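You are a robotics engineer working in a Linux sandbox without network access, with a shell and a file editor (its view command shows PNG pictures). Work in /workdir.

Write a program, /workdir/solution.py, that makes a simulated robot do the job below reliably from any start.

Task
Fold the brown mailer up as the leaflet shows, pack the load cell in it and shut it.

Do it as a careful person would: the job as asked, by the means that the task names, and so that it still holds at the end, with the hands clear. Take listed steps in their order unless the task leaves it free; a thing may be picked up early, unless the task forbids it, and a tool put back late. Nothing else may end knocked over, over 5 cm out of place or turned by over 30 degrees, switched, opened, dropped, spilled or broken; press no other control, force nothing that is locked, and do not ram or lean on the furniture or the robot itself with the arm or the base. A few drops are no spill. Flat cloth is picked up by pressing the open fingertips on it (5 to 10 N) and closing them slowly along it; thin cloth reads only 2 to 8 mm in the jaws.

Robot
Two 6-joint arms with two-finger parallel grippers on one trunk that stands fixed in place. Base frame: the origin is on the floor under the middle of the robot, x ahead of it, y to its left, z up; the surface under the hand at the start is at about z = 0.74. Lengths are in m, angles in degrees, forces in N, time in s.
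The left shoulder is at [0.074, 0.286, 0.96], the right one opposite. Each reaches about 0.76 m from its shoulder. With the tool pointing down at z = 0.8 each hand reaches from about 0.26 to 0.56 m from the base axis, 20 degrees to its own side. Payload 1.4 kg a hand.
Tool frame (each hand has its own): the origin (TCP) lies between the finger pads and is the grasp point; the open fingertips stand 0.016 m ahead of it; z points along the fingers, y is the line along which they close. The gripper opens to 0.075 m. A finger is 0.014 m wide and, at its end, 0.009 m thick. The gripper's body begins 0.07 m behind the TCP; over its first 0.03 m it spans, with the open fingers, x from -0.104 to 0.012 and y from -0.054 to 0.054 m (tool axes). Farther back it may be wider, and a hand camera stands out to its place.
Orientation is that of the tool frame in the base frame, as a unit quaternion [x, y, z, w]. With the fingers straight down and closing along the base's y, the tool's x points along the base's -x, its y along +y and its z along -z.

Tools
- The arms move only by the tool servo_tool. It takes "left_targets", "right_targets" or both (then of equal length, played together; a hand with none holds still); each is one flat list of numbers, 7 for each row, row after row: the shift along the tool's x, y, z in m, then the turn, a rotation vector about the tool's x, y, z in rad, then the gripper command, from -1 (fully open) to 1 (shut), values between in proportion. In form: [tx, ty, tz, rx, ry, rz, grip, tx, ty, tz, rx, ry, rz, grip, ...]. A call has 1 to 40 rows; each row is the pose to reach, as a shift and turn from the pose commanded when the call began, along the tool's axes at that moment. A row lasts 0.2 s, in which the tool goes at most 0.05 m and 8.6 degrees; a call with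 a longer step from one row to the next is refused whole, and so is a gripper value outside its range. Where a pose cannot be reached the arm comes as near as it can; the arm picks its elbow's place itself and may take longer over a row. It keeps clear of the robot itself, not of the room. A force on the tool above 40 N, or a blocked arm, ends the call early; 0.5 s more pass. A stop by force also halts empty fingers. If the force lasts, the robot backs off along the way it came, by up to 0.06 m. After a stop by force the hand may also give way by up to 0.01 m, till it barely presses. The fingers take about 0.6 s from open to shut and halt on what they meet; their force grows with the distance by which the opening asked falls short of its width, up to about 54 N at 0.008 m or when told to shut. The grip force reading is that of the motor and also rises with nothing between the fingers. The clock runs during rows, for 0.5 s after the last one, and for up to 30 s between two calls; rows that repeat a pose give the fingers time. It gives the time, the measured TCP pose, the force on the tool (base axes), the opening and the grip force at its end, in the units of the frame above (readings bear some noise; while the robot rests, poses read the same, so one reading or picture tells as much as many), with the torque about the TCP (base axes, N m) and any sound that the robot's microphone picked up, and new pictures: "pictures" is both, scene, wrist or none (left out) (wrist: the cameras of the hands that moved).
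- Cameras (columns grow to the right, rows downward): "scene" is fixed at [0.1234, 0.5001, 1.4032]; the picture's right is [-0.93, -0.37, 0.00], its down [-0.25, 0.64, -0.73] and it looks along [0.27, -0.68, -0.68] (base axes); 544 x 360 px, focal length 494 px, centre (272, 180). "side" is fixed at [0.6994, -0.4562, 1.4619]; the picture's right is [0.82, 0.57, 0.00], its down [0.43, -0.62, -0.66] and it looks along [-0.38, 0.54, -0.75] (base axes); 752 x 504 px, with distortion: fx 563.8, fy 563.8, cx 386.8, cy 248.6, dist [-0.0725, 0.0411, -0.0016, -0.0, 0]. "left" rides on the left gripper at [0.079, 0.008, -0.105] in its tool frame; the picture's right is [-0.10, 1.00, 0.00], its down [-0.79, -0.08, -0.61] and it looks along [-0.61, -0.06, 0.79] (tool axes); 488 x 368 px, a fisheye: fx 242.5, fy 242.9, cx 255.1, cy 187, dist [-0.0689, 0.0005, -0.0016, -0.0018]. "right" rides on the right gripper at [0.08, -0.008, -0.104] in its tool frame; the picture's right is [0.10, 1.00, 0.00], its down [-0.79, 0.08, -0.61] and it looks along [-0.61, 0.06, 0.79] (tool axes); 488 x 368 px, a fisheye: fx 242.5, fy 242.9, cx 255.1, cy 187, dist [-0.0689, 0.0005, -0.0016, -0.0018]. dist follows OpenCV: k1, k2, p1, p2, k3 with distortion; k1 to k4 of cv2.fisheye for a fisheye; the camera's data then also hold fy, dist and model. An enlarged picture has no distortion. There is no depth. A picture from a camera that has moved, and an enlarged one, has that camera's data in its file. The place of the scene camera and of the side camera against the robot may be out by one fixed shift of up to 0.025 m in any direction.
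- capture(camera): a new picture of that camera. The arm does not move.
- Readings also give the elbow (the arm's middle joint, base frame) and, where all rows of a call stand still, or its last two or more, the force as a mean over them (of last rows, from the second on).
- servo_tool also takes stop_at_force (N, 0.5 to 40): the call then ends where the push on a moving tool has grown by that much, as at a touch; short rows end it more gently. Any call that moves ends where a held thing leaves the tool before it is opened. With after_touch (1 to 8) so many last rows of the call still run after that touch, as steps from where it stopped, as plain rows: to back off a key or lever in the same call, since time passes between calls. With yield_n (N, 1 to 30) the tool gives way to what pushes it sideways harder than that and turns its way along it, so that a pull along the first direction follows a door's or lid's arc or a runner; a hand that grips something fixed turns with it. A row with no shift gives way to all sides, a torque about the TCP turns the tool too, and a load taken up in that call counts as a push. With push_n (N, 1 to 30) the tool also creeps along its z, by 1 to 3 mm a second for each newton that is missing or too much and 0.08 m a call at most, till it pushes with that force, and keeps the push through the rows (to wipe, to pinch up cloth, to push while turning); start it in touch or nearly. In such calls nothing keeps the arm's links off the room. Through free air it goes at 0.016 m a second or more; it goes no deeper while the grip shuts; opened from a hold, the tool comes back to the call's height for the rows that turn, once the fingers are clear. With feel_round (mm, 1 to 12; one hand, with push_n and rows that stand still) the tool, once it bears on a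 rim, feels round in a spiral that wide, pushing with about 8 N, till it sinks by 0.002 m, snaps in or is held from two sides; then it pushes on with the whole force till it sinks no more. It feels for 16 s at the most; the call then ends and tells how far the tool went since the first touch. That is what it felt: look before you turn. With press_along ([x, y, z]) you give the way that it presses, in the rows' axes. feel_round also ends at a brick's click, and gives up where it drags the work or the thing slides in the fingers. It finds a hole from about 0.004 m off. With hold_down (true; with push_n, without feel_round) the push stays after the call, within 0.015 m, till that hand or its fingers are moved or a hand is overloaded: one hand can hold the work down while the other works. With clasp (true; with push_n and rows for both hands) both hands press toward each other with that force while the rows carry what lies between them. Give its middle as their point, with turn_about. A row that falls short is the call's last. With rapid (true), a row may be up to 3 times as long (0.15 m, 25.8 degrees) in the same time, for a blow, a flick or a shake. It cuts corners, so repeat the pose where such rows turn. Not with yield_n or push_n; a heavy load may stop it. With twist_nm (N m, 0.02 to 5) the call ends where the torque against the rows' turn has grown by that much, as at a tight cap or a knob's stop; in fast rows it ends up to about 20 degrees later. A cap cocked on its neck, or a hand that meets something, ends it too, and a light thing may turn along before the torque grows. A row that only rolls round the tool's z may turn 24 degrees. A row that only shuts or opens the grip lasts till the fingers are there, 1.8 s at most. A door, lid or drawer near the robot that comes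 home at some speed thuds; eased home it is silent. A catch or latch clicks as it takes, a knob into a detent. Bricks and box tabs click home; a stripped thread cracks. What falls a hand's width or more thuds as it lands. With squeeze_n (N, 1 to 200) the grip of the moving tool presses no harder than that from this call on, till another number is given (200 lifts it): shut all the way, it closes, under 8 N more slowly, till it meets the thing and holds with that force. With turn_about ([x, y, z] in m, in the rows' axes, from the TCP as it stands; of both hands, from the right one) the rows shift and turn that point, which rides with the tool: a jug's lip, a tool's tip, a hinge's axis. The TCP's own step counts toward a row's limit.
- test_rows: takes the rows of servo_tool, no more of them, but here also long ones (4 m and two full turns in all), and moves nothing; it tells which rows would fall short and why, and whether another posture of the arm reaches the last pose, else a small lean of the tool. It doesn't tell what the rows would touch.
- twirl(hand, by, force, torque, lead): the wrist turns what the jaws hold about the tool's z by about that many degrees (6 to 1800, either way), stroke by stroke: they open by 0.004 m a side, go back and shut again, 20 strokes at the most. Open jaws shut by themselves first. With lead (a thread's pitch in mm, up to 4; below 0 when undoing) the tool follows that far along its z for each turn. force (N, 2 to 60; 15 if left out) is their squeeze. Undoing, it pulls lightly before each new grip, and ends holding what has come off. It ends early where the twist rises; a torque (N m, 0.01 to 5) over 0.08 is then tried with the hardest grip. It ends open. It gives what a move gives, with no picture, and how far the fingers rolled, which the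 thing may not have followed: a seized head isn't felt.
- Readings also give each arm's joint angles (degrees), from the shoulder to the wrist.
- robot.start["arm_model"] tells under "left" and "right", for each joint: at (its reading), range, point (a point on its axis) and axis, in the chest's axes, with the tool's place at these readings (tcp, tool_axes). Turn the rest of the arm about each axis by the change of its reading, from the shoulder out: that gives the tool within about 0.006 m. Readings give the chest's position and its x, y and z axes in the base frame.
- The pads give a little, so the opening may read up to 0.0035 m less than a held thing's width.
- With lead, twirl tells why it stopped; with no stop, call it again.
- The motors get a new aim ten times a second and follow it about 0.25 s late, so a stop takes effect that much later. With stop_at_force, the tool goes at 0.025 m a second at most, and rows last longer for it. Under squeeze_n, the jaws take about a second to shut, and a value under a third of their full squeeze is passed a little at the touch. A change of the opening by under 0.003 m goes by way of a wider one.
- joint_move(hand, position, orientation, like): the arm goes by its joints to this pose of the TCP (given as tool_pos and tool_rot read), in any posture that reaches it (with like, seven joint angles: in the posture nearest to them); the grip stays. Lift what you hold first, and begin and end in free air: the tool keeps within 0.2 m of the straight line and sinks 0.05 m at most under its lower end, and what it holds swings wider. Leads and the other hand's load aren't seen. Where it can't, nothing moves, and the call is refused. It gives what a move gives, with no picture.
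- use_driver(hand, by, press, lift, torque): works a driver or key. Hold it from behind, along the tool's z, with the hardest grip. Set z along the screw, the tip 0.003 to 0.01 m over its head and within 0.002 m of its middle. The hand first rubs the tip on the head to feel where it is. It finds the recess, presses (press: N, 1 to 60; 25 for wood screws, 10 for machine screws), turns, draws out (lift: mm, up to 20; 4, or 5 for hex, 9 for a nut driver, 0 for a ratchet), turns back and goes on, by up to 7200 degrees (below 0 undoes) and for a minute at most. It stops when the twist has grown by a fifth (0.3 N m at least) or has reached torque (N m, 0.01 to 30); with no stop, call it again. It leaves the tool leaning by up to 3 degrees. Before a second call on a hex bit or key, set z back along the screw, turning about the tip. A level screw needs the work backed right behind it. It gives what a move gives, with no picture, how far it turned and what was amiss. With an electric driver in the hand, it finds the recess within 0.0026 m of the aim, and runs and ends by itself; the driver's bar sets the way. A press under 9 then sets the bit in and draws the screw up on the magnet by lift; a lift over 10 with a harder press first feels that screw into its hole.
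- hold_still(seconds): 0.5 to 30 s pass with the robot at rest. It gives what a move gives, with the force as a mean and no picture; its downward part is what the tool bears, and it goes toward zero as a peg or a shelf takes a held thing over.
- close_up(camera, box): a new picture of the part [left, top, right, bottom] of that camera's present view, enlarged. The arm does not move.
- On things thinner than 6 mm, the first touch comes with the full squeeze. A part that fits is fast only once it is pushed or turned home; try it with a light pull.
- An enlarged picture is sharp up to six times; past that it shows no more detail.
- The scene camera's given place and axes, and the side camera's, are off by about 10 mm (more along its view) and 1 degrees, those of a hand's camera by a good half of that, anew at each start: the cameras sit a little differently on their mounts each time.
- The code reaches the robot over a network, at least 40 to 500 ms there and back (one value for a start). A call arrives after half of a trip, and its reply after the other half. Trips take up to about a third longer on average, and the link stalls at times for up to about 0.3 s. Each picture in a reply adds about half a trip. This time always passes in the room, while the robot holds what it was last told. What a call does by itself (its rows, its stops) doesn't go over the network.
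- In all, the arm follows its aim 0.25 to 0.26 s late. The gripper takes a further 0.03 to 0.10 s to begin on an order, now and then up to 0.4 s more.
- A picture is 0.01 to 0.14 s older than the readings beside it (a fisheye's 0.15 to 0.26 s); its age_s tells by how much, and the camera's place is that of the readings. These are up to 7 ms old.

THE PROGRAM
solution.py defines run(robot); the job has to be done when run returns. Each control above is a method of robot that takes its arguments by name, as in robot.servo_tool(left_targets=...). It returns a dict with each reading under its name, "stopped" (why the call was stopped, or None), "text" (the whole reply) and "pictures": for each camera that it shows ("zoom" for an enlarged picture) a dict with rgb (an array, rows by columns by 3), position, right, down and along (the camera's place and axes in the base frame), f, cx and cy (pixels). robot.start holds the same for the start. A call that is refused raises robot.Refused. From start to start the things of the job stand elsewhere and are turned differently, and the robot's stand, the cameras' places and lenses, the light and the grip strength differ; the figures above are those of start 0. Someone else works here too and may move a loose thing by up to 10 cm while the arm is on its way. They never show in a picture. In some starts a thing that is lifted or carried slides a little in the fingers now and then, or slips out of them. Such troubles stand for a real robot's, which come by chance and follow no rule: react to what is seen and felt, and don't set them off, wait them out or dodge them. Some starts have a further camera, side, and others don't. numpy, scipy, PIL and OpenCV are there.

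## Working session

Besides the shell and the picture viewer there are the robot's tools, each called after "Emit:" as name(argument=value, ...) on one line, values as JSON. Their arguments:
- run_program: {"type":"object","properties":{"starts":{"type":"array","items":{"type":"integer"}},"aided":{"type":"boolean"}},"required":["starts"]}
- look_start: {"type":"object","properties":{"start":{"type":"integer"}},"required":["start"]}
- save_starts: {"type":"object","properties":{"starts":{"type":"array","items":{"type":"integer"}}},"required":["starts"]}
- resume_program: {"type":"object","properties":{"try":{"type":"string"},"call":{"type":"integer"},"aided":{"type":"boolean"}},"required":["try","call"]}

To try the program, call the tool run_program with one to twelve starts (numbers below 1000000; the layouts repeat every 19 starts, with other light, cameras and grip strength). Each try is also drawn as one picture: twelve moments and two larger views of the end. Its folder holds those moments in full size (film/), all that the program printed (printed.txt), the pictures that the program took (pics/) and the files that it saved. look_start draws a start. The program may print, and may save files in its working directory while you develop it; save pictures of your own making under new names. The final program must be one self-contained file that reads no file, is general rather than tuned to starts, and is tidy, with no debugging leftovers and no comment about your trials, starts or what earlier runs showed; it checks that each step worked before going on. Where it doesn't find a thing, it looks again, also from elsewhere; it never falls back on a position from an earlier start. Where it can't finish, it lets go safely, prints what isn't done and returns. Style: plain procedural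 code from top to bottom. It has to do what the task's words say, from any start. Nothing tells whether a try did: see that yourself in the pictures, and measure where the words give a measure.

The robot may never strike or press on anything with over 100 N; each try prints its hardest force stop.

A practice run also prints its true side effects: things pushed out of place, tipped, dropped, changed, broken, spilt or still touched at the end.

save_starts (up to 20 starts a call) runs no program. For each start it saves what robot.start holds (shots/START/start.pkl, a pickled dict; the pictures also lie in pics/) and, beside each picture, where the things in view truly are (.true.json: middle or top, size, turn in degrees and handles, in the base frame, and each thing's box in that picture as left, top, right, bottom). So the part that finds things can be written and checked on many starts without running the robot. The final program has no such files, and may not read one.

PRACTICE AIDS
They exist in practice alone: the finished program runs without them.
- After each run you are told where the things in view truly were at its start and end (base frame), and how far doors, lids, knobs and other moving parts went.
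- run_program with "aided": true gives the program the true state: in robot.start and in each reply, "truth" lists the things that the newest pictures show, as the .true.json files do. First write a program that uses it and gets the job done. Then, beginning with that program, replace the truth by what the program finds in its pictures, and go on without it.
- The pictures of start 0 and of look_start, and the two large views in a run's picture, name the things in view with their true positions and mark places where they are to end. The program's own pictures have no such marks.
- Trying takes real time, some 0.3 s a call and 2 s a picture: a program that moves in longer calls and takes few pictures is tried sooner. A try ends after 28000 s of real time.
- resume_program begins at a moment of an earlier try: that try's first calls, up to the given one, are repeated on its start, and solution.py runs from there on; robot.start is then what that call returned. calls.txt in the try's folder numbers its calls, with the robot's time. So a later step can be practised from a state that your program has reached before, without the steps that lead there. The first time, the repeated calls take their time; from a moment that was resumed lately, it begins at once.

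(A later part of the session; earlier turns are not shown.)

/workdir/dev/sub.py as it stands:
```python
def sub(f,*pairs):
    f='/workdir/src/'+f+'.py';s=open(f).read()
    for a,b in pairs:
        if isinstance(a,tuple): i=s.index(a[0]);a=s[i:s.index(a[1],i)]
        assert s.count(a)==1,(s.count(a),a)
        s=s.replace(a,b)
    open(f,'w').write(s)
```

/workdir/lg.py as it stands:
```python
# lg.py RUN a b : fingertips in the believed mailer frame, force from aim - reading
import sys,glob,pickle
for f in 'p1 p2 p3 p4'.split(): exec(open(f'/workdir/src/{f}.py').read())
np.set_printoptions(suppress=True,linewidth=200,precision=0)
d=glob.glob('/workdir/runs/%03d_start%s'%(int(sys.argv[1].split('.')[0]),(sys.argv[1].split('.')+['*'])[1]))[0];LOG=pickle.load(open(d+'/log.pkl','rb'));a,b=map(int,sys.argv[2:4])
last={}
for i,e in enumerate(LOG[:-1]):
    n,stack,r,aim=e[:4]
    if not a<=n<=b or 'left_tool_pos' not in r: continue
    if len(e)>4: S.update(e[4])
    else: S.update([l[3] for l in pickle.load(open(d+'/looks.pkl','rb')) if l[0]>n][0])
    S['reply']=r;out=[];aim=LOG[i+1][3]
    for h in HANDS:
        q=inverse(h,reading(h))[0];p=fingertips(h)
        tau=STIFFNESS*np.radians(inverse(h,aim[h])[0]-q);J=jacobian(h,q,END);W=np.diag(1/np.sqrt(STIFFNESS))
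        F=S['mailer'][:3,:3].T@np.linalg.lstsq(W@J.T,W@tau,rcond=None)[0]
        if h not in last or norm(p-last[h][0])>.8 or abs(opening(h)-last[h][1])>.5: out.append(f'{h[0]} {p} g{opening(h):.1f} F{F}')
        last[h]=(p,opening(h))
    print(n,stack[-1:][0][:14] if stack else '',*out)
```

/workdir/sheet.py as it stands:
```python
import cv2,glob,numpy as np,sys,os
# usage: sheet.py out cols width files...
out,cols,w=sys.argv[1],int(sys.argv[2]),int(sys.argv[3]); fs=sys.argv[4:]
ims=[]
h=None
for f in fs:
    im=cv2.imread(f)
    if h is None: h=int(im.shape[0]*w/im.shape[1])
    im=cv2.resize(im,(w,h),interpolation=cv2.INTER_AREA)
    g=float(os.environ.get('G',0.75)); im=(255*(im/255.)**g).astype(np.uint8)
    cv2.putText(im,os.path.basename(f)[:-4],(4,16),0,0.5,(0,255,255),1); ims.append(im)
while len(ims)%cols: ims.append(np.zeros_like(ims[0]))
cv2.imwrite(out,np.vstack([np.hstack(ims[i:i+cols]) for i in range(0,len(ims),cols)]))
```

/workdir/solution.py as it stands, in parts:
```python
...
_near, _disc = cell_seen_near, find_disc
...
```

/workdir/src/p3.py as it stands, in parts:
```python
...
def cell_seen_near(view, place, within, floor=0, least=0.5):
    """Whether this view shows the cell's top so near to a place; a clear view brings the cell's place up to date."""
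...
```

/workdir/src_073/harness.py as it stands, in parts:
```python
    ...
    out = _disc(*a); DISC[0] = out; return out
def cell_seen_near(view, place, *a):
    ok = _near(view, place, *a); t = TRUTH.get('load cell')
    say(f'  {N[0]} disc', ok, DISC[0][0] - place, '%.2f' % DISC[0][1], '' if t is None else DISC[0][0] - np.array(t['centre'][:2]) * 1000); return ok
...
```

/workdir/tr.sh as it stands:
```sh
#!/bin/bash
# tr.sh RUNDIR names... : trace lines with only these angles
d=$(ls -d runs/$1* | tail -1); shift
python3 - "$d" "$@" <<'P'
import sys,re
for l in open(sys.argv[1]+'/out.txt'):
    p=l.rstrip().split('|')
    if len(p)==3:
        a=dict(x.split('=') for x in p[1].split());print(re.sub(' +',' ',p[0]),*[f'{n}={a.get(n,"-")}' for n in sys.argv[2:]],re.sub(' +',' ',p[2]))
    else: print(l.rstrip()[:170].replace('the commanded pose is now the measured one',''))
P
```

Emit:
run_program(starts=[10,12,7,0,3,5], aided=true)

```text
start 10: the program ran to its end; ended at 80 s after 45 calls; force stops 0; side effects: none; picture: runs/075_start10/film.png
truly, at the start (base frame, m): brown mailer middle [0.4, 0.043, 0.741], turned -73.0 degrees; load cell middle [0.547, -0.141, 0.758], turned 27.0 degrees; brown mailer inside top [0.404, 0.044, 0.743], turned -73.0 degrees; brown mailer left front ear middle [0.31, 0.108, 0.741], turned to -0.0 degrees (shut 90.0, open 0.0); red cable nut middle [0.435, -0.377, 0.897], turned -90.0 degrees; brown mailer left outer wall middle [0.371, 0.137, 0.741], turned to -0.0 degrees (shut 90.0, open 0.0); cable bushing middle [0.435, -0.377, 0.881], turned -90.0 degrees; brown mailer left wall top middle [0.363, 0.163, 0.741], turned to -0.0 degrees (shut 90.0, open 0.0); brown mailer front wall middle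 [0.335, 0.023, 0.741], turned to 0.0 degrees (shut 90.0, open 0.0); blue head plate middle [0.435, -0.377, 0.869], turned -90.0 degrees; brown mailer left inner wall middle [0.355, 0.189, 0.741], turned to -0.0 degrees (shut 90.0, open 0.0); rubber middle [0.435, -0.377, 0.855], turned -90.0 degrees; neck disc middle [0.435, -0.377, 0.842], turned -90.0 degrees; brown mailer left back ear middle [0.438, 0.148, 0.741], turned to 0.0 degrees (shut 90.0, open 0.0); rubber middle [0.435, -0.377, 0.83], turned -90.0 degrees; brown mailer back wall middle [0.466, 0.064, 0.741], turned to -0.0 degrees (shut 90.0, open 0.0)
truly, at the end (base frame, m): brown mailer middle [0.4, 0.043, 0.741], turned -73.0 degrees; load cell middle [0.547, -0.141, 0.758], turned 27.0 degrees; brown mailer inside top [0.404, 0.044, 0.743], turned -73.0 degrees; brown mailer right inner wall middle [0.446, -0.103, 0.741], turned to -0.0 degrees (shut 90.0, open 0.0); cracked rubber middle [0.465, -0.237, 0.748], turned -90.0 degrees; brown mailer right wall top middle [0.438, -0.077, 0.741], turned to -0.0 degrees (shut 90.0, open 0.0); brown mailer right back ear middle [0.49, -0.021, 0.741], turned to 0.0 degrees (shut 90.0, open 0.0); brown mailer right outer wall middle [0.429, -0.05, 0.741], turned to -0.0 degrees (shut 90.0, open 0.0); brown mailer right lid wing middle [0.553, 0.008, 0.741], turned to 0.0 degrees (shut 90.0, open 0.0); brown mailer right front ear middle [0.363, -0.061, 0.741], turned to -0.0 degrees (shut 90.0, open 0.0); brown mailer back wall middle [0.466, 0.064, 0.741], turned to -0.0 degrees (shut 90.0, open 0.0); brown mailer lid middle [0.529, 0.083, 0.741], turned to -0.0 degrees (shut 90.0, open 0.0); brown mailer tuck flap middle [0.59, 0.102, 0.741], turned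 to -0.0 degrees (shut 90.0, open 0.0); rubber middle [0.435, -0.377, 0.805], turned -90.0 degrees; neck disc middle [0.435, -0.377, 0.817], turned -90.0 degrees; neck disc middle [0.435, -0.377, 0.792], turned -90.0 degrees
truly, parts that move: brown mailer left front ear turns from 90 (shut) to 0 (open) degrees: -0 at the start, -0 to -0 on the way, -0 at the end; brown mailer left outer wall turns from 90 (shut) to 0 (open) degrees: -0 at the start, -0 to -0 on the way, -0 at the end; brown mailer left wall top turns from 90 (shut) to 0 (open) degrees: -0 at the start, -0 to -0 on the way, -0 at the end; brown mailer front wall turns from 90 (shut) to 0 (open) degrees: 0 at the start, 0 to 0 on the way, 0 at the end; brown mailer left inner wall turns from 90 (shut) to 0 (open) degrees: -0 at the start, -0 to -0 on the way, -0 at the end; brown mailer left back ear turns from 90 (shut) to 0 (open) degrees: 0 at the start, 0 to 0 on the way, 0 at the end; brown mailer back wall turns from 90 (shut) to 0 (open) degrees: -0 at the start, -0 to -0 on the way, -0 at the end; brown mailer left lid wing turns from 90 (shut) to 0 (open) degrees: 0 at the start, 0 to 0 on the way, 0 at the end

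start 12: the program ran to its end; ended at 81 s after 45 calls; force stops 0; side effects: none; picture: runs/075_start12/film.png
truly, at the start (base frame, m): brown mailer middle [0.39, 0.06, 0.741], turned -1.0 degrees; load cell middle [0.379, -0.176, 0.758], turned -19.0 degrees; brown mailer inside top [0.39, 0.064, 0.743], turned -1.0 degrees; brown mailer left back ear middle [0.303, 0.128, 0.741], turned to 0.0 degrees (shut 90.0, open 0.0); brown mailer left outer wall middle [0.292, 0.061, 0.741], turned to -0.0 degrees (shut 90.0, open 0.0); brown mailer left wall top middle [0.265, 0.062, 0.741], turned to -0.0 degrees (shut 90.0, open 0.0); brown mailer back wall middle [0.391, 0.128, 0.741], turned to -0.0 degrees (shut 90.0, open 0.0); brown mailer left inner wall middle [0.238, 0.062, 0.741], turned to -0.0 degrees (shut 90.0, open 0.0); brown mailer left lid wing middle [0.313, 0.197, 0.741], turned to 0.0 degrees (shut 90.0, open 0.0); brown mailer left front ear middle [0.301, -0.006, 0.741], turned to -0.0 degrees (shut 90.0, open 0.0); brown mailer lid middle [0.393, 0.195, 0.741], turned to -0.0 degrees (shut 90.0, open 0.0); brown mailer front wall middle [0.389, -0.008, 0.741], turned to 0.0 degrees (shut 90.0, open 0.0); brown mailer right back ear middle [0.48, 0.125, 0.741], turned to 0.0 degrees (shut 90.0, open 0.0); cracked rubber middle [0.515, -0.287, 0.748], turned -90.0 degrees; brown mailer tuck flap middle [0.394, 0.258, 0.741], turned to -0.0 degrees (shut 90.0, open 0.0); brown mailer right front ear middle [0.478, -0.008, 0.741], turned to -0.0 degrees (shut 90.0, open 0.0)
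truly, at the end (base frame, m): brown mailer middle [0.39, 0.06, 0.741], turned -1.0 degrees; load cell middle [0.379, -0.176, 0.758], turned -19.0 degrees; brown mailer inside top [0.39, 0.064, 0.743], turned -1.0 degrees; brown mailer front wall middle [0.389, -0.008, 0.741], turned to 0.0 degrees (shut 90.0, open 0.0); cracked rubber middle [0.515, -0.287, 0.748], turned -90.0 degrees; brown mailer left front ear middle [0.301, -0.006, 0.741], turned to -0.0 degrees (shut 90.0, open 0.0); brown mailer right front ear middle [0.478, -0.008, 0.741], turned to -0.0 degrees (shut 90.0, open 0.0); brown mailer left outer wall middle [0.292, 0.061, 0.741], turned to -0.0 degrees (shut 90.0, open 0.0); rubber middle [0.485, -0.427, 0.805], turned -90.0 degrees; neck disc middle [0.485, -0.427, 0.817], turned -90.0 degrees; neck disc middle [0.485, -0.427, 0.792], turned -90.0 degrees; rubber middle [0.485, -0.427, 0.83], turned -90.0 degrees; rubber middle [0.485, -0.427, 0.78], turned -90.0 degrees; neck disc middle [0.485, -0.427, 0.842], turned -90.0 degrees; brown mailer right outer wall middle [0.488, 0.058, 0.741], turned to -0.0 degrees (shut 90.0, open 0.0); rubber middle [0.485, -0.427, 0.855], turned -90.0 degrees
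truly, parts that move: brown mailer left back ear turns from 90 (shut) to 0 (open) degrees: 0 at the start, 0 to 0 on the way, 0 at the end; brown mailer left outer wall turns from 90 (shut) to 0 (open) degrees: -0 at the start, -0 to -0 on the way, -0 at the end; brown mailer left wall top turns from 90 (shut) to 0 (open) degrees: -0 at the start, -0 to -0 on the way, -0 at the end; brown mailer back wall turns from 90 (shut) to 0 (open) degrees: -0 at the start, -0 to -0 on the way, -0 at the end; brown mailer left inner wall turns from 90 (shut) to 0 (open) degrees: -0 at the start, -0 to -0 on the way, -0 at the end; brown mailer left lid wing turns from 90 (shut) to 0 (open) degrees: 0 at the start, 0 to 0 on the way, 0 at the end; brown mailer left front ear turns from 90 (shut) to 0 (open) degrees: -0 at the start, -0 to -0 on the way, -0 at the end; brown mailer lid turns from 90 (shut) to 0 (open) degrees: -0 at the start, -0 to -0 on the way, -0 at the end

start 7: the program ran to its end; ended at 89 s after 45 calls; force stops 0; side effects: none; picture: runs/075_start7/film.png
truly, at the start (base frame, m): brown mailer middle [0.331, 0.088, 0.741], turned -96.0 degrees; load cell middle [0.33, -0.127, 0.758], turned 154.0 degrees; brown mailer inside top [0.335, 0.087, 0.743], turned -96.0 degrees; brown mailer right inner wall middle [0.315, -0.064, 0.741], turned to -0.0 degrees (shut 90.0, open 0.0); brown mailer left wall top middle [0.344, 0.213, 0.741], turned to -0.0 degrees (shut 90.0, open 0.0); brown mailer left outer wall middle [0.341, 0.185, 0.741], turned to -0.0 degrees (shut 90.0, open 0.0); brown mailer left inner wall middle [0.347, 0.24, 0.741], turned to -0.0 degrees (shut 90.0, open 0.0); brown mailer right wall top middle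 [0.318, -0.038, 0.741], turned to -0.0 degrees (shut 90.0, open 0.0); brown mailer left front ear middle [0.274, 0.183, 0.741], turned to -0.0 degrees (shut 90.0, open 0.0); brown mailer right outer wall middle [0.321, -0.01, 0.741], turned to -0.0 degrees (shut 90.0, open 0.0); brown mailer left back ear middle [0.407, 0.169, 0.741], turned to 0.0 degrees (shut 90.0, open 0.0); brown mailer right back ear middle [0.388, -0.007, 0.741], turned to 0.0 degrees (shut 90.0, open 0.0); brown mailer right front ear middle [0.255, 0.007, 0.741], turned to -0.0 degrees (shut 90.0, open 0.0); cracked rubber middle [0.415, -0.187, 0.748], turned -90.0 degrees; brown mailer front wall middle [0.263, 0.095, 0.741], turned to 0.0 degrees (shut 90.0, open 0.0); brown mailer back wall middle [0.399, 0.08, 0.741], turned to -0.0 degrees (shut 90.0, open 0.0)
truly, at the end (base frame, m): brown mailer middle [0.331, 0.088, 0.741], turned -96.0 degrees; load cell middle [0.33, -0.127, 0.758], turned 154.0 degrees; brown mailer inside top [0.335, 0.087, 0.743], turned -96.0 degrees; brown mailer right inner wall middle [0.315, -0.064, 0.741], turned to -0.0 degrees (shut 90.0, open 0.0); brown mailer right wall top middle [0.318, -0.038, 0.741], turned to -0.0 degrees (shut 90.0, open 0.0); cracked rubber middle [0.415, -0.187, 0.748], turned -90.0 degrees; brown mailer right outer wall middle [0.321, -0.01, 0.741], turned to -0.0 degrees (shut 90.0, open 0.0); brown mailer right back ear middle [0.388, -0.007, 0.741], turned to 0.0 degrees (shut 90.0, open 0.0); brown mailer right front ear middle [0.255, 0.007, 0.741], turned to -0.0 degrees (shut 90.0, open 0.0); brown mailer right lid wing middle [0.458, -0.005, 0.741], turned to 0.0 degrees (shut 90.0, open 0.0); neck disc middle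 [0.385, -0.327, 0.817], turned -90.0 degrees; neck disc middle [0.385, -0.327, 0.792], turned -90.0 degrees; neck disc middle [0.385, -0.327, 0.842], turned -90.0 degrees; blue head plate middle [0.385, -0.327, 0.869], turned -90.0 degrees; cable bushing middle [0.385, -0.327, 0.881], turned -90.0 degrees; brown mailer back wall middle [0.399, 0.08, 0.741], turned to -0.0 degrees (shut 90.0, open 0.0)
truly, parts that move: brown mailer right inner wall turns from 90 (shut) to 0 (open) degrees: -0 at the start, -0 to -0 on the way, -0 at the end; brown mailer left wall top turns from 90 (shut) to 0 (open) degrees: -0 at the start, -0 to -0 on the way, -0 at the end; brown mailer left outer wall turns from 90 (shut) to 0 (open) degrees: -0 at the start, -0 to -0 on the way, -0 at the end; brown mailer left inner wall turns from 90 (shut) to 0 (open) degrees: -0 at the start, -0 to -0 on the way, -0 at the end; brown mailer right wall top turns from 90 (shut) to 0 (open) degrees: -0 at the start, -0 to -0 on the way, -0 at the end; brown mailer left front ear turns from 90 (shut) to 0 (open) degrees: -0 at the start, -0 to -0 on the way, -0 at the end; brown mailer right outer wall turns from 90 (shut) to 0 (open) degrees: -0 at the start, -0 to -0 on the way, -0 at the end; brown mailer left back ear turns from 90 (shut) to 0 (open) degrees: 0 at the start, 0 to 0 on the way, 0 at the end

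start 0: the program ran to its end; ended at 96 s after 45 calls; force stops 0; side effects: none; picture: runs/075_start0/film.png
truly, at the start (base frame, m): brown mailer middle [0.294, -0.034, 0.741], turned -102.0 degrees; load cell middle [0.368, -0.214, 0.758], turned 69.0 degrees; brown mailer inside top [0.298, -0.035, 0.743], turned -102.0 degrees; brown mailer right inner wall middle [0.262, -0.183, 0.741], turned to -0.0 degrees (shut 90.0, open 0.0); brown mailer left front ear middle [0.247, 0.067, 0.741], turned to -0.0 degrees (shut 90.0, open 0.0); red cable nut middle [0.385, -0.477, 0.897], turned -90.0 degrees; brown mailer left outer wall middle [0.315, 0.062, 0.741], turned to -0.0 degrees (shut 90.0, open 0.0); cable bushing middle [0.385, -0.477, 0.881], turned -90.0 degrees; brown mailer left wall top middle [0.321, 0.089, 0.741], turned to -0.0 degrees (shut 90.0, open 0.0); brown mailer right wall top middle [0.267, -0.157, 0.741], turned to -0.0 degrees (shut 90.0, open 0.0); blue head plate middle [0.385, -0.477, 0.869], turned -90.0 degrees; brown mailer front wall middle [0.227, -0.019, 0.741], turned to 0.0 degrees (shut 90.0, open 0.0); brown mailer left inner wall middle [0.326, 0.116, 0.741], turned to -0.0 degrees (shut 90.0, open 0.0); rubber middle [0.385, -0.477, 0.855], turned -90.0 degrees; cracked rubber middle [0.415, -0.337, 0.748], turned -90.0 degrees; brown mailer right outer wall middle [0.273, -0.13, 0.741], turned to -0.0 degrees (shut 90.0, open 0.0)
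truly, at the end (base frame, m): brown mailer middle [0.294, -0.034, 0.741], turned -102.0 degrees; load cell middle [0.368, -0.214, 0.758], turned 69.0 degrees; brown mailer inside top [0.298, -0.035, 0.743], turned -102.0 degrees; brown mailer right lid wing middle [0.41, -0.14, 0.741], turned to 0.0 degrees (shut 90.0, open 0.0); brown mailer right back ear middle [0.341, -0.134, 0.741], turned to 0.0 degrees (shut 90.0, open 0.0); brown mailer right inner wall middle [0.262, -0.183, 0.741], turned to -0.0 degrees (shut 90.0, open 0.0); brown mailer right wall top middle [0.267, -0.157, 0.741], turned to -0.0 degrees (shut 90.0, open 0.0); cracked rubber middle [0.415, -0.337, 0.748], turned -90.0 degrees; brown mailer right outer wall middle [0.273, -0.13, 0.741], turned to -0.0 degrees (shut 90.0, open 0.0); brown mailer lid middle [0.426, -0.063, 0.741], turned to -0.0 degrees (shut 90.0, open 0.0); brown mailer back wall middle [0.361, -0.048, 0.741], turned to -0.0 degrees (shut 90.0, open 0.0); brown mailer tuck flap middle [0.488, -0.076, 0.741], turned to -0.0 degrees (shut 90.0, open 0.0); brown mailer right front ear middle [0.21, -0.106, 0.741], turned to -0.0 degrees (shut 90.0, open 0.0); brown mailer left lid wing middle [0.443, 0.015, 0.741], turned to 0.0 degrees (shut 90.0, open 0.0); brown mailer front wall middle [0.227, -0.019, 0.741], turned to 0.0 degrees (shut 90.0, open 0.0); brown mailer left back ear middle [0.378, 0.038, 0.741], turned to 0.0 degrees (shut 90.0, open 0.0)
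truly, parts that move: brown mailer right inner wall turns from 90 (shut) to 0 (open) degrees: -0 at the start, -0 to -0 on the way, -0 at the end; brown mailer left front ear turns from 90 (shut) to 0 (open) degrees: -0 at the start, -0 to -0 on the way, -0 at the end; brown mailer left outer wall turns from 90 (shut) to 0 (open) degrees: -0 at the start, -0 to -0 on the way, -0 at the end; brown mailer left wall top turns from 90 (shut) to 0 (open) degrees: -0 at the start, -0 to -0 on the way, -0 at the end; brown mailer right wall top turns from 90 (shut) to 0 (open) degrees: -0 at the start, -0 to -0 on the way, -0 at the end; brown mailer front wall turns from 90 (shut) to 0 (open) degrees: 0 at the start, 0 to 0 on the way, 0 at the end; brown mailer left inner wall turns from 90 (shut) to 0 (open) degrees: -0 at the start, -0 to -0 on the way, -0 at the end; brown mailer right outer wall turns from 90 (shut) to 0 (open) degrees: -0 at the start, -0 to -0 on the way, -0 at the end

start 3: the program ran to its end; ended at 78 s after 45 calls; force stops 0; side effects: none; picture: runs/075_start3/film.png
truly, at the start (base frame, m): brown mailer middle [0.433, 0.135, 0.741], turned -142.0 degrees; load cell middle [0.408, -0.113, 0.758], turned 3.0 degrees; brown mailer inside top [0.435, 0.132, 0.743], turned -142.0 degrees; brown mailer front wall middle [0.391, 0.188, 0.741], turned to 0.0 degrees (shut 90.0, open 0.0); brown mailer right front ear middle [0.322, 0.132, 0.741], turned to -0.0 degrees (shut 90.0, open 0.0); brown mailer right outer wall middle [0.356, 0.074, 0.741], turned to -0.0 degrees (shut 90.0, open 0.0); brown mailer left front ear middle [0.461, 0.242, 0.741], turned to -0.0 degrees (shut 90.0, open 0.0); brown mailer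 right wall top middle [0.334, 0.057, 0.741], turned to -0.0 degrees (shut 90.0, open 0.0); brown mailer right inner wall middle [0.313, 0.04, 0.741], turned to -0.0 degrees (shut 90.0, open 0.0); brown mailer left outer wall middle [0.51, 0.196, 0.741], turned to -0.0 degrees (shut 90.0, open 0.0); brown mailer back wall middle [0.476, 0.081, 0.741], turned to -0.0 degrees (shut 90.0, open 0.0); brown mailer right back ear middle [0.405, 0.028, 0.741], turned to 0.0 degrees (shut 90.0, open 0.0); brown mailer left wall top middle [0.532, 0.213, 0.741], turned to -0.0 degrees (shut 90.0, open 0.0); brown mailer left back ear middle [0.544, 0.138, 0.741], turned to 0.0 degrees (shut 90.0, open 0.0); brown mailer left inner wall middle [0.553, 0.23, 0.741], turned to -0.0 degrees (shut 90.0, open 0.0); brown mailer lid middle [0.517, 0.029, 0.741], turned to -0.0 degrees (shut 90.0, open 0.0)
truly, at the end (base frame, m): brown mailer middle [0.433, 0.135, 0.741], turned -142.0 degrees; load cell middle [0.408, -0.113, 0.758], turned 3.0 degrees; brown mailer inside top [0.435, 0.132, 0.743], turned -142.0 degrees; brown mailer right lid wing middle [0.455, -0.021, 0.741], turned to 0.0 degrees (shut 90.0, open 0.0); cracked rubber middle [0.465, -0.237, 0.748], turned -90.0 degrees; brown mailer right back ear middle [0.405, 0.028, 0.741], turned to 0.0 degrees (shut 90.0, open 0.0); brown mailer tuck flap middle [0.556, -0.021, 0.741], turned to -0.0 degrees (shut 90.0, open 0.0); brown mailer right inner wall middle [0.313, 0.04, 0.741], turned to -0.0 degrees (shut 90.0, open 0.0); brown mailer lid middle [0.517, 0.029, 0.741], turned to -0.0 degrees (shut 90.0, open 0.0); brown mailer right wall top middle [0.334, 0.057, 0.741], turned to -0.0 degrees (shut 90.0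, open 0.0); brown mailer right outer wall middle [0.356, 0.074, 0.741], turned to -0.0 degrees (shut 90.0, open 0.0); brown mailer back wall middle [0.476, 0.081, 0.741], turned to -0.0 degrees (shut 90.0, open 0.0); neck disc middle [0.435, -0.377, 0.817], turned -90.0 degrees; rubber middle [0.435, -0.377, 0.805], turned -90.0 degrees; rubber middle [0.435, -0.377, 0.83], turned -90.0 degrees; neck disc middle [0.435, -0.377, 0.792], turned -90.0 degrees
truly, parts that move: brown mailer front wall turns from 90 (shut) to 0 (open) degrees: 0 at the start, 0 to 0 on the way, 0 at the end; brown mailer right front ear turns from 90 (shut) to 0 (open) degrees: -0 at the start, -0 to -0 on the way, -0 at the end; brown mailer right outer wall turns from 90 (shut) to 0 (open) degrees: -0 at the start, -0 to -0 on the way, -0 at the end; brown mailer left front ear turns from 90 (shut) to 0 (open) degrees: -0 at the start, -0 to -0 on the way, -0 at the end; brown mailer right wall top turns from 90 (shut) to 0 (open) degrees: -0 at the start, -0 to -0 on the way, -0 at the end; brown mailer right inner wall turns from 90 (shut) to 0 (open) degrees: -0 at the start, -0 to -0 on the way, -0 at the end; brown mailer left outer wall turns from 90 (shut) to 0 (open) degrees: -0 at the start, -0 to -0 on the way, -0 at the end; brown mailer back wall turns from 90 (shut) to 0 (open) degrees: -0 at the start, -0 to -0 on the way, -0 at the end

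start 5: the program ran to its end; ended at 1108 s after 596 calls; force stops 2, the hardest at 42 N; side effects: none; picture: runs/075_start5/film.png
truly, at the start (base frame, m): brown mailer middle [0.508, 0.215, 0.741], turned -124.0 degrees; load cell middle [0.585, -0.058, 0.758], turned -114.0 degrees; brown mailer inside top [0.511, 0.213, 0.743], turned -124.0 degrees; brown mailer right front ear middle [0.403, 0.178, 0.741], turned to -0.0 degrees (shut 90.0, open 0.0); brown mailer front wall middle [0.451, 0.252, 0.741], turned to 0.0 degrees (shut 90.0, open 0.0); red cable nut middle [0.535, -0.277, 0.897], turned -90.0 degrees; cable bushing middle [0.535, -0.277, 0.881], turned -90.0 degrees; blue head plate middle [0.535, -0.277, 0.869], turned -90.0 degrees; rubber middle [0.535, -0.277, 0.855], turned -90.0 degrees; brown mailer right outer wall middle [0.454, 0.133, 0.741], turned to -0.0 degrees (shut 90.0, open 0.0); brown mailer right wall top middle [0.438, 0.11, 0.741], turned to -0.0 degrees (shut 90.0, open 0.0); neck disc middle [0.535, -0.277, 0.842], turned -90.0 degrees; brown mailer right inner wall middle [0.423, 0.087, 0.741], turned to -0.0 degrees (shut 90.0, open 0.0); rubber middle [0.535, -0.277, 0.83], turned -90.0 degrees; neck disc middle [0.535, -0.277, 0.817], turned -90.0 degrees; rubber middle [0.535, -0.277, 0.805], turned -90.0 degrees
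truly, at the end (base frame, m): brown mailer middle [0.405, 0.051, 0.742], turned 11.0 degrees; load cell middle [0.603, -0.027, 0.758], turned -120.0 degrees; brown mailer inside top [0.405, 0.055, 0.743], turned 11.0 degrees; red cable nut middle [0.535, -0.277, 0.897], turned -90.0 degrees; cable bushing middle [0.535, -0.277, 0.881], turned -90.0 degrees; blue head plate middle [0.535, -0.277, 0.869], turned -90.0 degrees; brown mailer tuck flap middle [0.369, 0.246, 0.745], turned to 0.6 degrees (shut 90.0, open 0.0); rubber middle [0.535, -0.277, 0.855], turned -90.0 degrees; neck disc middle [0.535, -0.277, 0.842], turned -90.0 degrees; rubber middle [0.535, -0.277, 0.83], turned -90.0 degrees; neck disc middle [0.535, -0.277, 0.817], turned -90.0 degrees; brown mailer left lid wing middle [0.303, 0.17, 0.743], turned to 0.4 degrees (shut 90.0, open 0.0); rubber middle [0.535, -0.277, 0.805], turned -90.0 degrees; brown mailer lid middle [0.381, 0.184, 0.743], turned to 1.6 degrees (shut 90.0, open 0.0); neck disc middle [0.535, -0.277, 0.792], turned -90.0 degrees; rubber middle [0.535, -0.277, 0.78], turned -90.0 degrees
truly, parts that move: brown mailer right front ear turns from 90 (shut) to 0 (open) degrees: -0 at the start, -0.8 to 0.2 on the way, 0 at the end; brown mailer front wall turns from 90 (shut) to 0 (open) degrees: 0 at the start, 0 to 90 on the way, 25.8 at the end; brown mailer right outer wall turns from 90 (shut) to 0 (open) degrees: -0 at the start, -0.1 to 1.4 on the way, 0 at the end; brown mailer right wall top turns from 90 (shut) to 0 (open) degrees: -0 at the start, -0 to 0.2 on the way, 0.1 at the end; brown mailer right inner wall turns from 90 (shut) to 0 (open) degrees: -0 at the start, -0 to 0.1 on the way, 0 at the end; brown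 mailer left front ear turns from 90 (shut) to 0 (open) degrees: -0 at the start, -0 to -0 on the way, -0 at the end; brown mailer left outer wall turns from 90 (shut) to 0 (open) degrees: -0 at the start, -0.4 to 0.7 on the way, 0.4 at the end; brown mailer back wall turns from 90 (shut) to 0 (open) degrees: -0 at the start, -0.8 to 11 on the way, 0 at the end
```

```bash
cd /workdir; cut -c1-200 runs/075_start10/out.txt; cut -c1-200 runs/075_start3/out.txt; ./tr.sh 075_start5 front back | head -120
```

```text
== 0 find the blank call 0 t 0.0 
== 1 calibrate the arms call 10 t 10.5 
  cal 13 worst 2.7 [ 1.9 -0.2 -0.2 -2.7  0.8 -1.8] [-0.9  0.2 -0.   1.2  3.1  0.8] q 0.9458483754512635
== 2 set the load cell aside call 39 t 66.5 {'tape': -152, 'near': 208, 'left': 312, 'far': 656}
  42 disc True [ 4. -6.] 0.84 [  1. -21.]
CRASH     k, drop = pick_cell(hand, route[-1], headings)
              ~~~~~~~~~^^^^^^^^^^^^^^^^^^^^^^^^^^^
  File "solution.py", line 1053, in pick_cell
    if cell_seen_near(glance(hand), S['cell'], 14, least=0.35):
       ~~~~~~~~~~~~~~^^^^^^^^^^^^^^^^^^^^^^^^^^^^^^^^^^^^^^^^^
TypeError: cell_seen_near() got an unexpected keyword argument 'least'

== 0 find the blank call 0 t 0.0 
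== 1 calibrate the arms call 10 t 10.5 
  cal 13 worst 3.0 [ 2.  -0.3  0.1 -3.4 -0.   3.7] [-2.5  0.4  0.1  2.1  1.8  0. ] q 0.972972972972973
== 2 set the load cell aside call 39 t 65.5 {'tape': -160, 'near': 208, 'left': 308, 'far': 620}
  42 disc True [-5. -8.] 0.85 [ -1. -23.]
CRASH     k, drop = pick_cell(hand, route[-1], headings)
              ~~~~~~~~~^^^^^^^^^^^^^^^^^^^^^^^^^^^
  File "solution.py", line 1053, in pick_cell
    if cell_seen_near(glance(hand), S['cell'], 14, least=0.35):
       ~~~~~~~~~~~~~~^^^^^^^^^^^^^^^^^^^^^^^^^^^^^^^^^^^^^^^^^
TypeError: cell_seen_near() got an unexpected keyword argument 'least'

== 0 find the blank call 0 t 0.0
== 1 calibrate the arms call 10 t 9.5
  cal 13 worst 2.5 [ 0.3 -0.2  0.1  0.6 -0.2 -2.7] [-0.4  0.3  0.3  1.8  1.  -0.2] q 0.9895470383275261
== 2 set the load cell aside call 39 t 62.1 {'tape': -44, 'near': 296, 'left': 420, 'far': 760}
  42 disc True [ 3. -7.] 0.83 [-10.  -5.]
== 3 raise the front wall call 43 t 76.2
  46 look l [ 506  211 -124] [-2.2 -4.4 -0.2]  q 1.00
  55 look l [ 503  214 -124] [-2.1 -2.2  0.1] front=12/12 q 1.00
  64 look l [ 502  215 -124] [-2.1 -2.4 -0.1] front=19/20 q 1.00
  73 look l [ 506  213 -124] [-2.1 -2.7 -0.6] front=30/31 q 1.00
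  ! 78 ['lever_wall'] stopped stopped in row 3 (left hand): the force on the tool passed its limit at 40 N (the readings are from after the
>> 80 Trying to raise the front wall: stopped in row 3 (left hand): the force on the tool passed its limit at 40 N (the readings are from after the stop); the commanded p
  88 look l [ 510  210 -124] [-2.1 -3.9 -0.9] front=31/31 q 1.00
  97 look l [ 511  211 -123] [-1.5 -2.6 -0.5] front=38/39 q 1.00
  106 look l [ 513  210 -123] [-2.1 -3.1 -0.2] front=45/45 q 1.00
== 4 raise the back wall call 106 t 202.0
  109 look l [ 513  209 -123] [-2.1 -3.6 -0.3] front=45/45 q 1.00
  119 look l [412  85   5] [-4.8 -6.7 -1. ] front=51/47 q 0.99
  122 look r [412  88   5] [-5.  -3.7 -0.7] front=48/47 q 1.00
  132 look r [412  67   5] [-5.9 -2.2 -0.7] front=47/47 q 0.99
  135 look r [412  67   5] [-5.8 -2.1 -0.7] front=47/47 q 1.00
 138 crease_back_wall:1349 l[ 0 264 15] g0.1  front=47 back=-  [418 69 742] 6.0 0
 141 crease_back_wall:1349 r[-21 -76 55] g30.2  front=47 back=-  [418 69 742] 6.0 0
 143 crease_back_wall:1349 r[-23 -60 19] g30.2  front=47 back=-  [418 69 742] 6.0 0
 145 crease_back_wall:1349 r[-21 -57 22] g2.5  front=54 back=-  [418 73 742] 6.0 0
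 147 crease_back_wall:1349 r[-22 -63 30] g2.4  front=35 back=-  [415 75 762] 6.0 4
 149 crease_back_wall:1349 l[ 8 204 11] g0.1  front=35 back=-  [420 67 760] 5.0 4
 151 crease_back_wall:1349 r[-21 -67 17] g2.5  front=48 back=-  [420 66 746] 6.0 6
 153 crease_back_wall:1349 r[-22 -63 18] g30.2  front=47 back=-  [419 58 745] 6.0 5
 155 crease_back_wall:1349 r[-21 -92 63] g30.2  front=47 back=-  [420 44 758] 6.0 6
 158 crease_back_wall:1354 r[ -5 -53 36] g1.7  front=62 back=-  [436 80 741] 9.0 0
  ! 159 ['crease_back_wall'] stopped stopped in row 19 (right hand): the force on the tool passed its limit at 42 N (the readings are from after th
>> 161 Trying to raise the back wall: stopped in row 19 (right hand): the force on the tool passed its limit at 42 N (the readings are from after the stop); the commanded
  172 look r [432  81   7] [-5.1 -2.5 -0.4] front=24/24 q 0.87
 175 crease_back_wall:1349 l[ -1 262 14] g0.0  front=24 back=-  [437 84 742] 7.0 0
 178 crease_back_wall:1349 r[-21 -90 40] g30.4  front=24 back=-  [437 84 742] 7.0 0
 180 crease_back_wall:1349 r[-21 -68 17] g30.4  front=24 back=-  [437 84 742] 7.0 0
 182 crease_back_wall:1349 r[-21 -65 14] g2.3  front=32 back=-  [437 86 742] 7.0 0
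 184 crease_back_wall:1349 r[-23 -65 25] g2.2  front=26 back=-  [435 85 750] 7.0 4
 186 crease_back_wall:1349 l[ -2 193 11] g0.0  front=26 back=-  [435 86 750] 7.0 4
 188 crease_back_wall:1349 r[-20 -64 18] g2.2  front=16 back=-  [436 92 750] 7.0 3
 190 crease_back_wall:1349 r[-20 -63 20] g30.2  front=24 back=-  [436 91 743] 7.0 1
 192 crease_back_wall:1349 r[ -24 -107 39] g30.2  front=24 back=-  [436 91 743] 7.0 1
 195 crease_back_wall:1354 r[ 1 -17 38] g0.0  front=24 back=-  [436 91 743] 7.0 1
 197 crease_back_wall:1355 r[ -3 -22 -2] g0.0  front=24 back=-  [436 91 741] 7.0 0
 199 crease_back_wall:1362 l[ 1 -3 124] g0.0  front=24 back=-  [436 91 741] 7.0 0
 201 crease_back_wall:1363 l[-6 36 11] g0.0  front=24 back=-  [436 91 741] 7.0 0
 203 crease_back_wall:1364 r[ 0 -166 88] g0.0  front=24 back=-  [436 91 742] 7.0 0
 205 crease_back_wall:1365 l[-5 18 5] g0.0  front=24 back=-  [437 84 741] 7.0 0
 208 crease_back_wall:1367 l[ -2 157 86] g0.0  front=24 back=-  [437 83 741] 8.0 0
  211 look r [433  80   7] [-4.3 -2.9 -0.5] front=23/24 back=-2/0 lid=4/1 q 1.00
  214 look r [433  80   7] [-3.7 -2.8 -0.7] front=23/24 back=-1/0 q 1.00
>> 218 Trying to raise the back wall: the right hand missed the front wall.
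  226 look r [428 100   7] [-4.7 -2.4 -0.6] front=23/24 back=-1/-0 q 1.00
  236 look r [410  85   8] [-4.3 -3.2 -0.1] front=33/32 back=0/-0 q 1.00
  246 look r [413  67   6] [-5.4 -2.5 -0.3] front=36/36 back=-0/-0 q 1.00
  249 look r [413  67   6] [-4.8 -2.3 -0.5] front=36/36 back=-0/-0 q 1.00
 252 crease_back_wall:1349 l[ 0 262 13] g0.1  front=36 back=-  [418 69 742] 6.0 0
 255 crease_back_wall:1349 r[-20 -84 49] g29.8  front=36 back=-  [418 69 742] 6.0 0
 257 crease_back_wall:1349 r[-22 -64 17] g29.8  front=36 back=-  [418 69 742] 6.0 0
 259 crease_back_wall:1349 r[-22 -62 18] g2.5  front=43 back=-  [418 71 742] 6.0 0
 261 crease_back_wall:1349 r[-23 -64 27] g2.4  front=26 back=-  [415 73 752] 6.0 5
 263 crease_back_wall:1349 l[ -2 193 11] g0.1  front=26 back=-  [415 73 752] 6.0 5
 265 crease_back_wall:1349 r[-23 -63 16] g2.4  front=30 back=-  [416 73 744] 6.0 1
 267 crease_back_wall:1349 r[-23 -62 17] g30.1  front=30 back=-  [416 73 743] 6.0 1
 269 crease_back_wall:1349 r[ -22 -100 53] g30.2  front=30 back=-  [416 73 743] 6.0 1
 272 crease_back_wall:1354 r[ 2 -17 37] g0.1  front=30 back=-  [416 73 743] 6.0 1
 274 crease_back_wall:1355 r[ -4 -22 -2] g0.1  front=30 back=-  [416 73 741] 6.0 0
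 276 crease_back_wall:1362 l[ 1 -4 123] g0.1  front=30 back=-  [416 73 741] 6.0 0
 278 crease_back_wall:1363 l[-7 36 12] g0.1  front=30 back=-  [416 73 741] 6.0 0
 280 crease_back_wall:1364 r[ -1 -167 88] g0.1  front=30 back=-  [416 73 742] 6.0 0
 282 crease_back_wall:1365 l[-5 19 5] g0.1  front=30 back=-  [417 67 741] 6.0 0
 285 crease_back_wall:1367 l[ -2 157 86] g0.1  front=30 back=-  [417 66 741] 6.0 0
  288 look r [412  63   6] [-4.8 -2.9  0.2] front=29/30 back=2/0 lid=-2/1 q 1.00
  291 look r [413  63   6] [-4.2 -3.2  0. ] front=29/30 back=2/0 q 1.00
 294 crease_back_wall:1349 l[ -1 263 14] g0.1  front=30 back=-  [417 66 741] 6.0 0
 297 crease_back_wall:1349 r[-20 -88 43] g30.2  front=30 back=-  [417 66 741] 6.0 0
 299 crease_back_wall:1349 r[-22 -65 16] g30.2  front=30 back=-  [417 66 741] 6.0 0
 301 crease_back_wall:1349 r[-20 -64 15] g2.4  front=36 back=-  [417 67 741] 7.0 0
 303 crease_back_wall:1349 r[-24 -64 25] g2.3  front=26 back=-  [411 70 751] 7.0 3
 305 crease_back_wall:1349 l[ -1 193 11] g0.1  front=26 back=-  [411 70 751] 7.0 4
 307 crease_back_wall:1349 r[-22 -64 10] g2.3  front=24 back=-  [413 70 742] 7.0 0
 309 crease_back_wall:1349 r[-22 -61 19] g29.9  front=26 back=-  [413 70 742] 7.0 0
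 311 crease_back_wall:1349 r[ -25 -105 45] g30.0  front=26 back=-  [413 70 742] 7.0 0
 314 crease_back_wall:1354 r[ 2 -17 37] g0.0  front=26 back=-  [413 70 742] 7.0 0
 316 crease_back_wall:1355 r[ -3 -23 -2] g0.0  front=26 back=-  [413 70 741] 7.0 0
 318 crease_back_wall:1362 l[ 2 -2 123] g0.1  front=26 back=-  [413 70 741] 7.0 0
 320 crease_back_wall:1363 l[-7 37 12] g0.1  front=26 back=-  [413 70 741] 7.0 0
 322 crease_back_wall:1364 r[ -1 -167 89] g0.0  front=26 back=-  [413 71 742] 7.0 0
 324 crease_back_wall:1365 l[-5 18 5] g0.1  front=26 back=-  [414 63 741] 7.0 0
 327 crease_back_wall:1367 l[ -2 158 85] g0.1  front=26 back=-  [414 63 741] 7.0 0
  330 look r [409  60   7] [-5.1 -2.9  0. ] front=25/26 back=10/0 lid=-13/2 q 0.88
  333 look r [409  60   7] [-5.2 -3.  -0.1] front=25/26 back=6/0 q 0.95
 336 crease_back_wall:1349 l[ 0 262 13] g0.0  front=26 back=-  [414 63 741] 7.0 0
 339 crease_back_wall:1349 r[-20 -90 41] g29.8  front=26 back=-  [414 63 741] 7.0 0
 341 crease_back_wall:1349 r[-21 -68 16] g29.8  front=26 back=-  [414 63 741] 7.0 0
 343 crease_back_wall:1349 r[-21 -64 14] g2.5  front=32 back=-  [414 67 742] 7.0 0
 345 crease_back_wall:1349 r[-24 -66 25] g2.4  front=26 back=-  [412 65 750] 7.0 4
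 347 crease_back_wall:1349 l[ -1 192 11] g0.0  front=26 back=-  [412 65 750] 7.0 4
 349 crease_back_wall:1349 r[-21 -64 17] g2.4  front=18 back=-  [413 71 748] 7.0 2
 351 crease_back_wall:1349 r[-21 -63 20] g30.0  front=26 back=-  [413 70 742] 7.0 0
 353 crease_back_wall:1349 r[ -24 -107 41] g30.1  front=26 back=-  [413 70 742] 7.0 0
 356 crease_back_wall:1354 r[ 2 -17 37] g0.0  front=26 back=-  [413 70 742] 7.0 0
 358 crease_back_wall:1355 r[ -2 -24 -2] g0.0  front=26 back=-  [413 70 741] 7.0 0
 360 crease_back_wall:1362 l[ 0 -3 122] g0.0  front=26 back=-  [413 70 741] 7.0 0
 362 crease_back_wall:1363 l[-7 37 12] g0.0  front=26 back=-  [413 70 741] 7.0 0
 364 crease_back_wall:1364 r[ -1 -167 89] g0.0  front=26 back=-  [413 70 742] 7.0 0
 366 crease_back_wall:1365 l[-6 19 5] g0.0  front=26 back=-  [415 64 741] 8.0 0
 369 crease_back_wall:1367 l[ -3 158 86] g0.0  front=26 back=-  [415 62 741] 8.0 0
  372 look r [410  59   8] [-4.7 -2.7 -0.5] front=25/26 back=10/0 lid=-13/1 q 0.86
  375 look r [410  59   7] [-4.8 -3.1 -0.5] front=26/26 back=7/0 q 0.94
 378 crease_back_wall:1349 l[ -1 262 14] g0.0  front=26 back=-  [415 62 741] 8.0 0
 381 crease_back_wall:1349 r[-20 -90 41] g29.9  front=26 back=-  [415 62 741] 8.0 0
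 383 crease_back_wall:1349 r[-22 -67 16] g29.9  front=26 back=-  [415 62 741] 8.0 0
 385 crease_back_wall:1349 r[-20 -64 15] g2.1  front=32 back=-  [416 65 742] 8.0 0
 387 crease_back_wall:1349 r[-24 -65 26] g2.1  front=26 back=-  [412 64 751] 8.0 4
 389 crease_back_wall:1349 l[ -1 194 12] g0.0  front=26 back=-  [412 64 751] 8.0 4
 391 crease_back_wall:1349 r[-21 -64 15] g2.1  front=19 back=-  [412 69 747] 8.0 2
 393 crease_back_wall:1349 r[-21 -63 20] g29.9  front=26 back=-  [412 69 742] 8.0 0
 395 crease_back_wall:1349 r[ -23 -107 42] g30.0  front=26 back=-  [412 69 742] 8.0 0
```

```bash
cd /workdir; python3 - <<'P'
exec(open('dev/sub.py').read())
sub('harness',("""def cell_seen_near(view, place, *a):
    ok = _near(view, place, *a);""","""def cell_seen_near(view, place, *a, **k):
    ok = _near(view, place, *a, **k);"""))
P
python3 sheet.py /tmp/s.png 3 520 runs/075_start5/tr145.jpg runs/075_start5/tr147.jpg runs/075_start5/tr149.jpg runs/075_start5/tr184.jpg runs/075_start5/tr186.jpg runs/075_start5/tr197.jpg; python3 lg.py 75.5 73 81; for s in 10 12 7 0 5; do grep -n "look" runs/073_start$s/out.txt | sed -n '/front=[4-6]/p' | head -3 | cut -c1-100; done; grep -h "crease_back_wall" runs/073_start10/out.txt | head -12 | cut -c1-150
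```

```text
74 lever_wall l [ 22. -55.  80.] g74.2 F[-0.  0. -1.] r [602. 131. 250.] g74.8 F[ 0. -0.  0.]
75 lever_wall l [ 22. -54.  51.] g74.2 F[-0.  0. -1.]
76 lever_wall l [ 22. -55.  12.] g74.2 F[-0.  0. -1.]
77 lever_wall l [ 25. -61.  -0.] g74.2 F[ -0.  -2. -15.]
78 lever_wall l [ 23. -54.   4.] g62.7 F[ -0.  -3. -16.]
79 set_aim
80 set_aim
81 stand_back l [ 23. -54.   4.] g74.9 F[ 0.  0. -0.]
12:  85 look l [403  32 -74] [  6.4 -10.   -1.3] front=47/47 q 0.97
13:  94 look l [404  32 -74] [  6.  -10.   -1.4] front=53/54 q 0.97
15:  97 look l [404  32 -74] [ 5.6 -9.8 -1.4] front=54/54 q 0.96
12:  85 look l [389  79   0] [-1.6  3.6  0.4] front=52/48 q 0.99
14:  88 look r [388  80   0] [-2.6  5.3  0.4] front=48/48 q 0.95
15:  98 look r [416   7   5] [-1.5  6.1  1.3] front=48/48 q 1.00
20:  113 look l [359  83 -94] [8.2 7.5 1.3] front=43/43 q 0.98
23:  128 look l [363  82 -94] [7.3 6.  1.2] front=42/43 q 0.98
15:  105 look r [ 370  -40 -102] [-2.6 -1.3 -0.3] front=44/44 q 1.00
16:  114 look r [ 371  -41 -102] [-2.1 -0.7 -0.5] front=56/56 q 1.00
18:  117 look l [ 370  -43 -103] [-3.2 -3.4 -0.5] front=56/56 q 1.00
14:  103 look l [ 516  211 -123] [-1.5 -2.9 -0.8] front=44/44 q 1.00
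17:  118 look l [ 519  208 -123] [-1.4 -4.5 -0.8] front=44/44 q 0.99
20:  133 look l [ 527  204 -123] [-1.9 -6.2 -0.6] front=44/44 q 1.00
```

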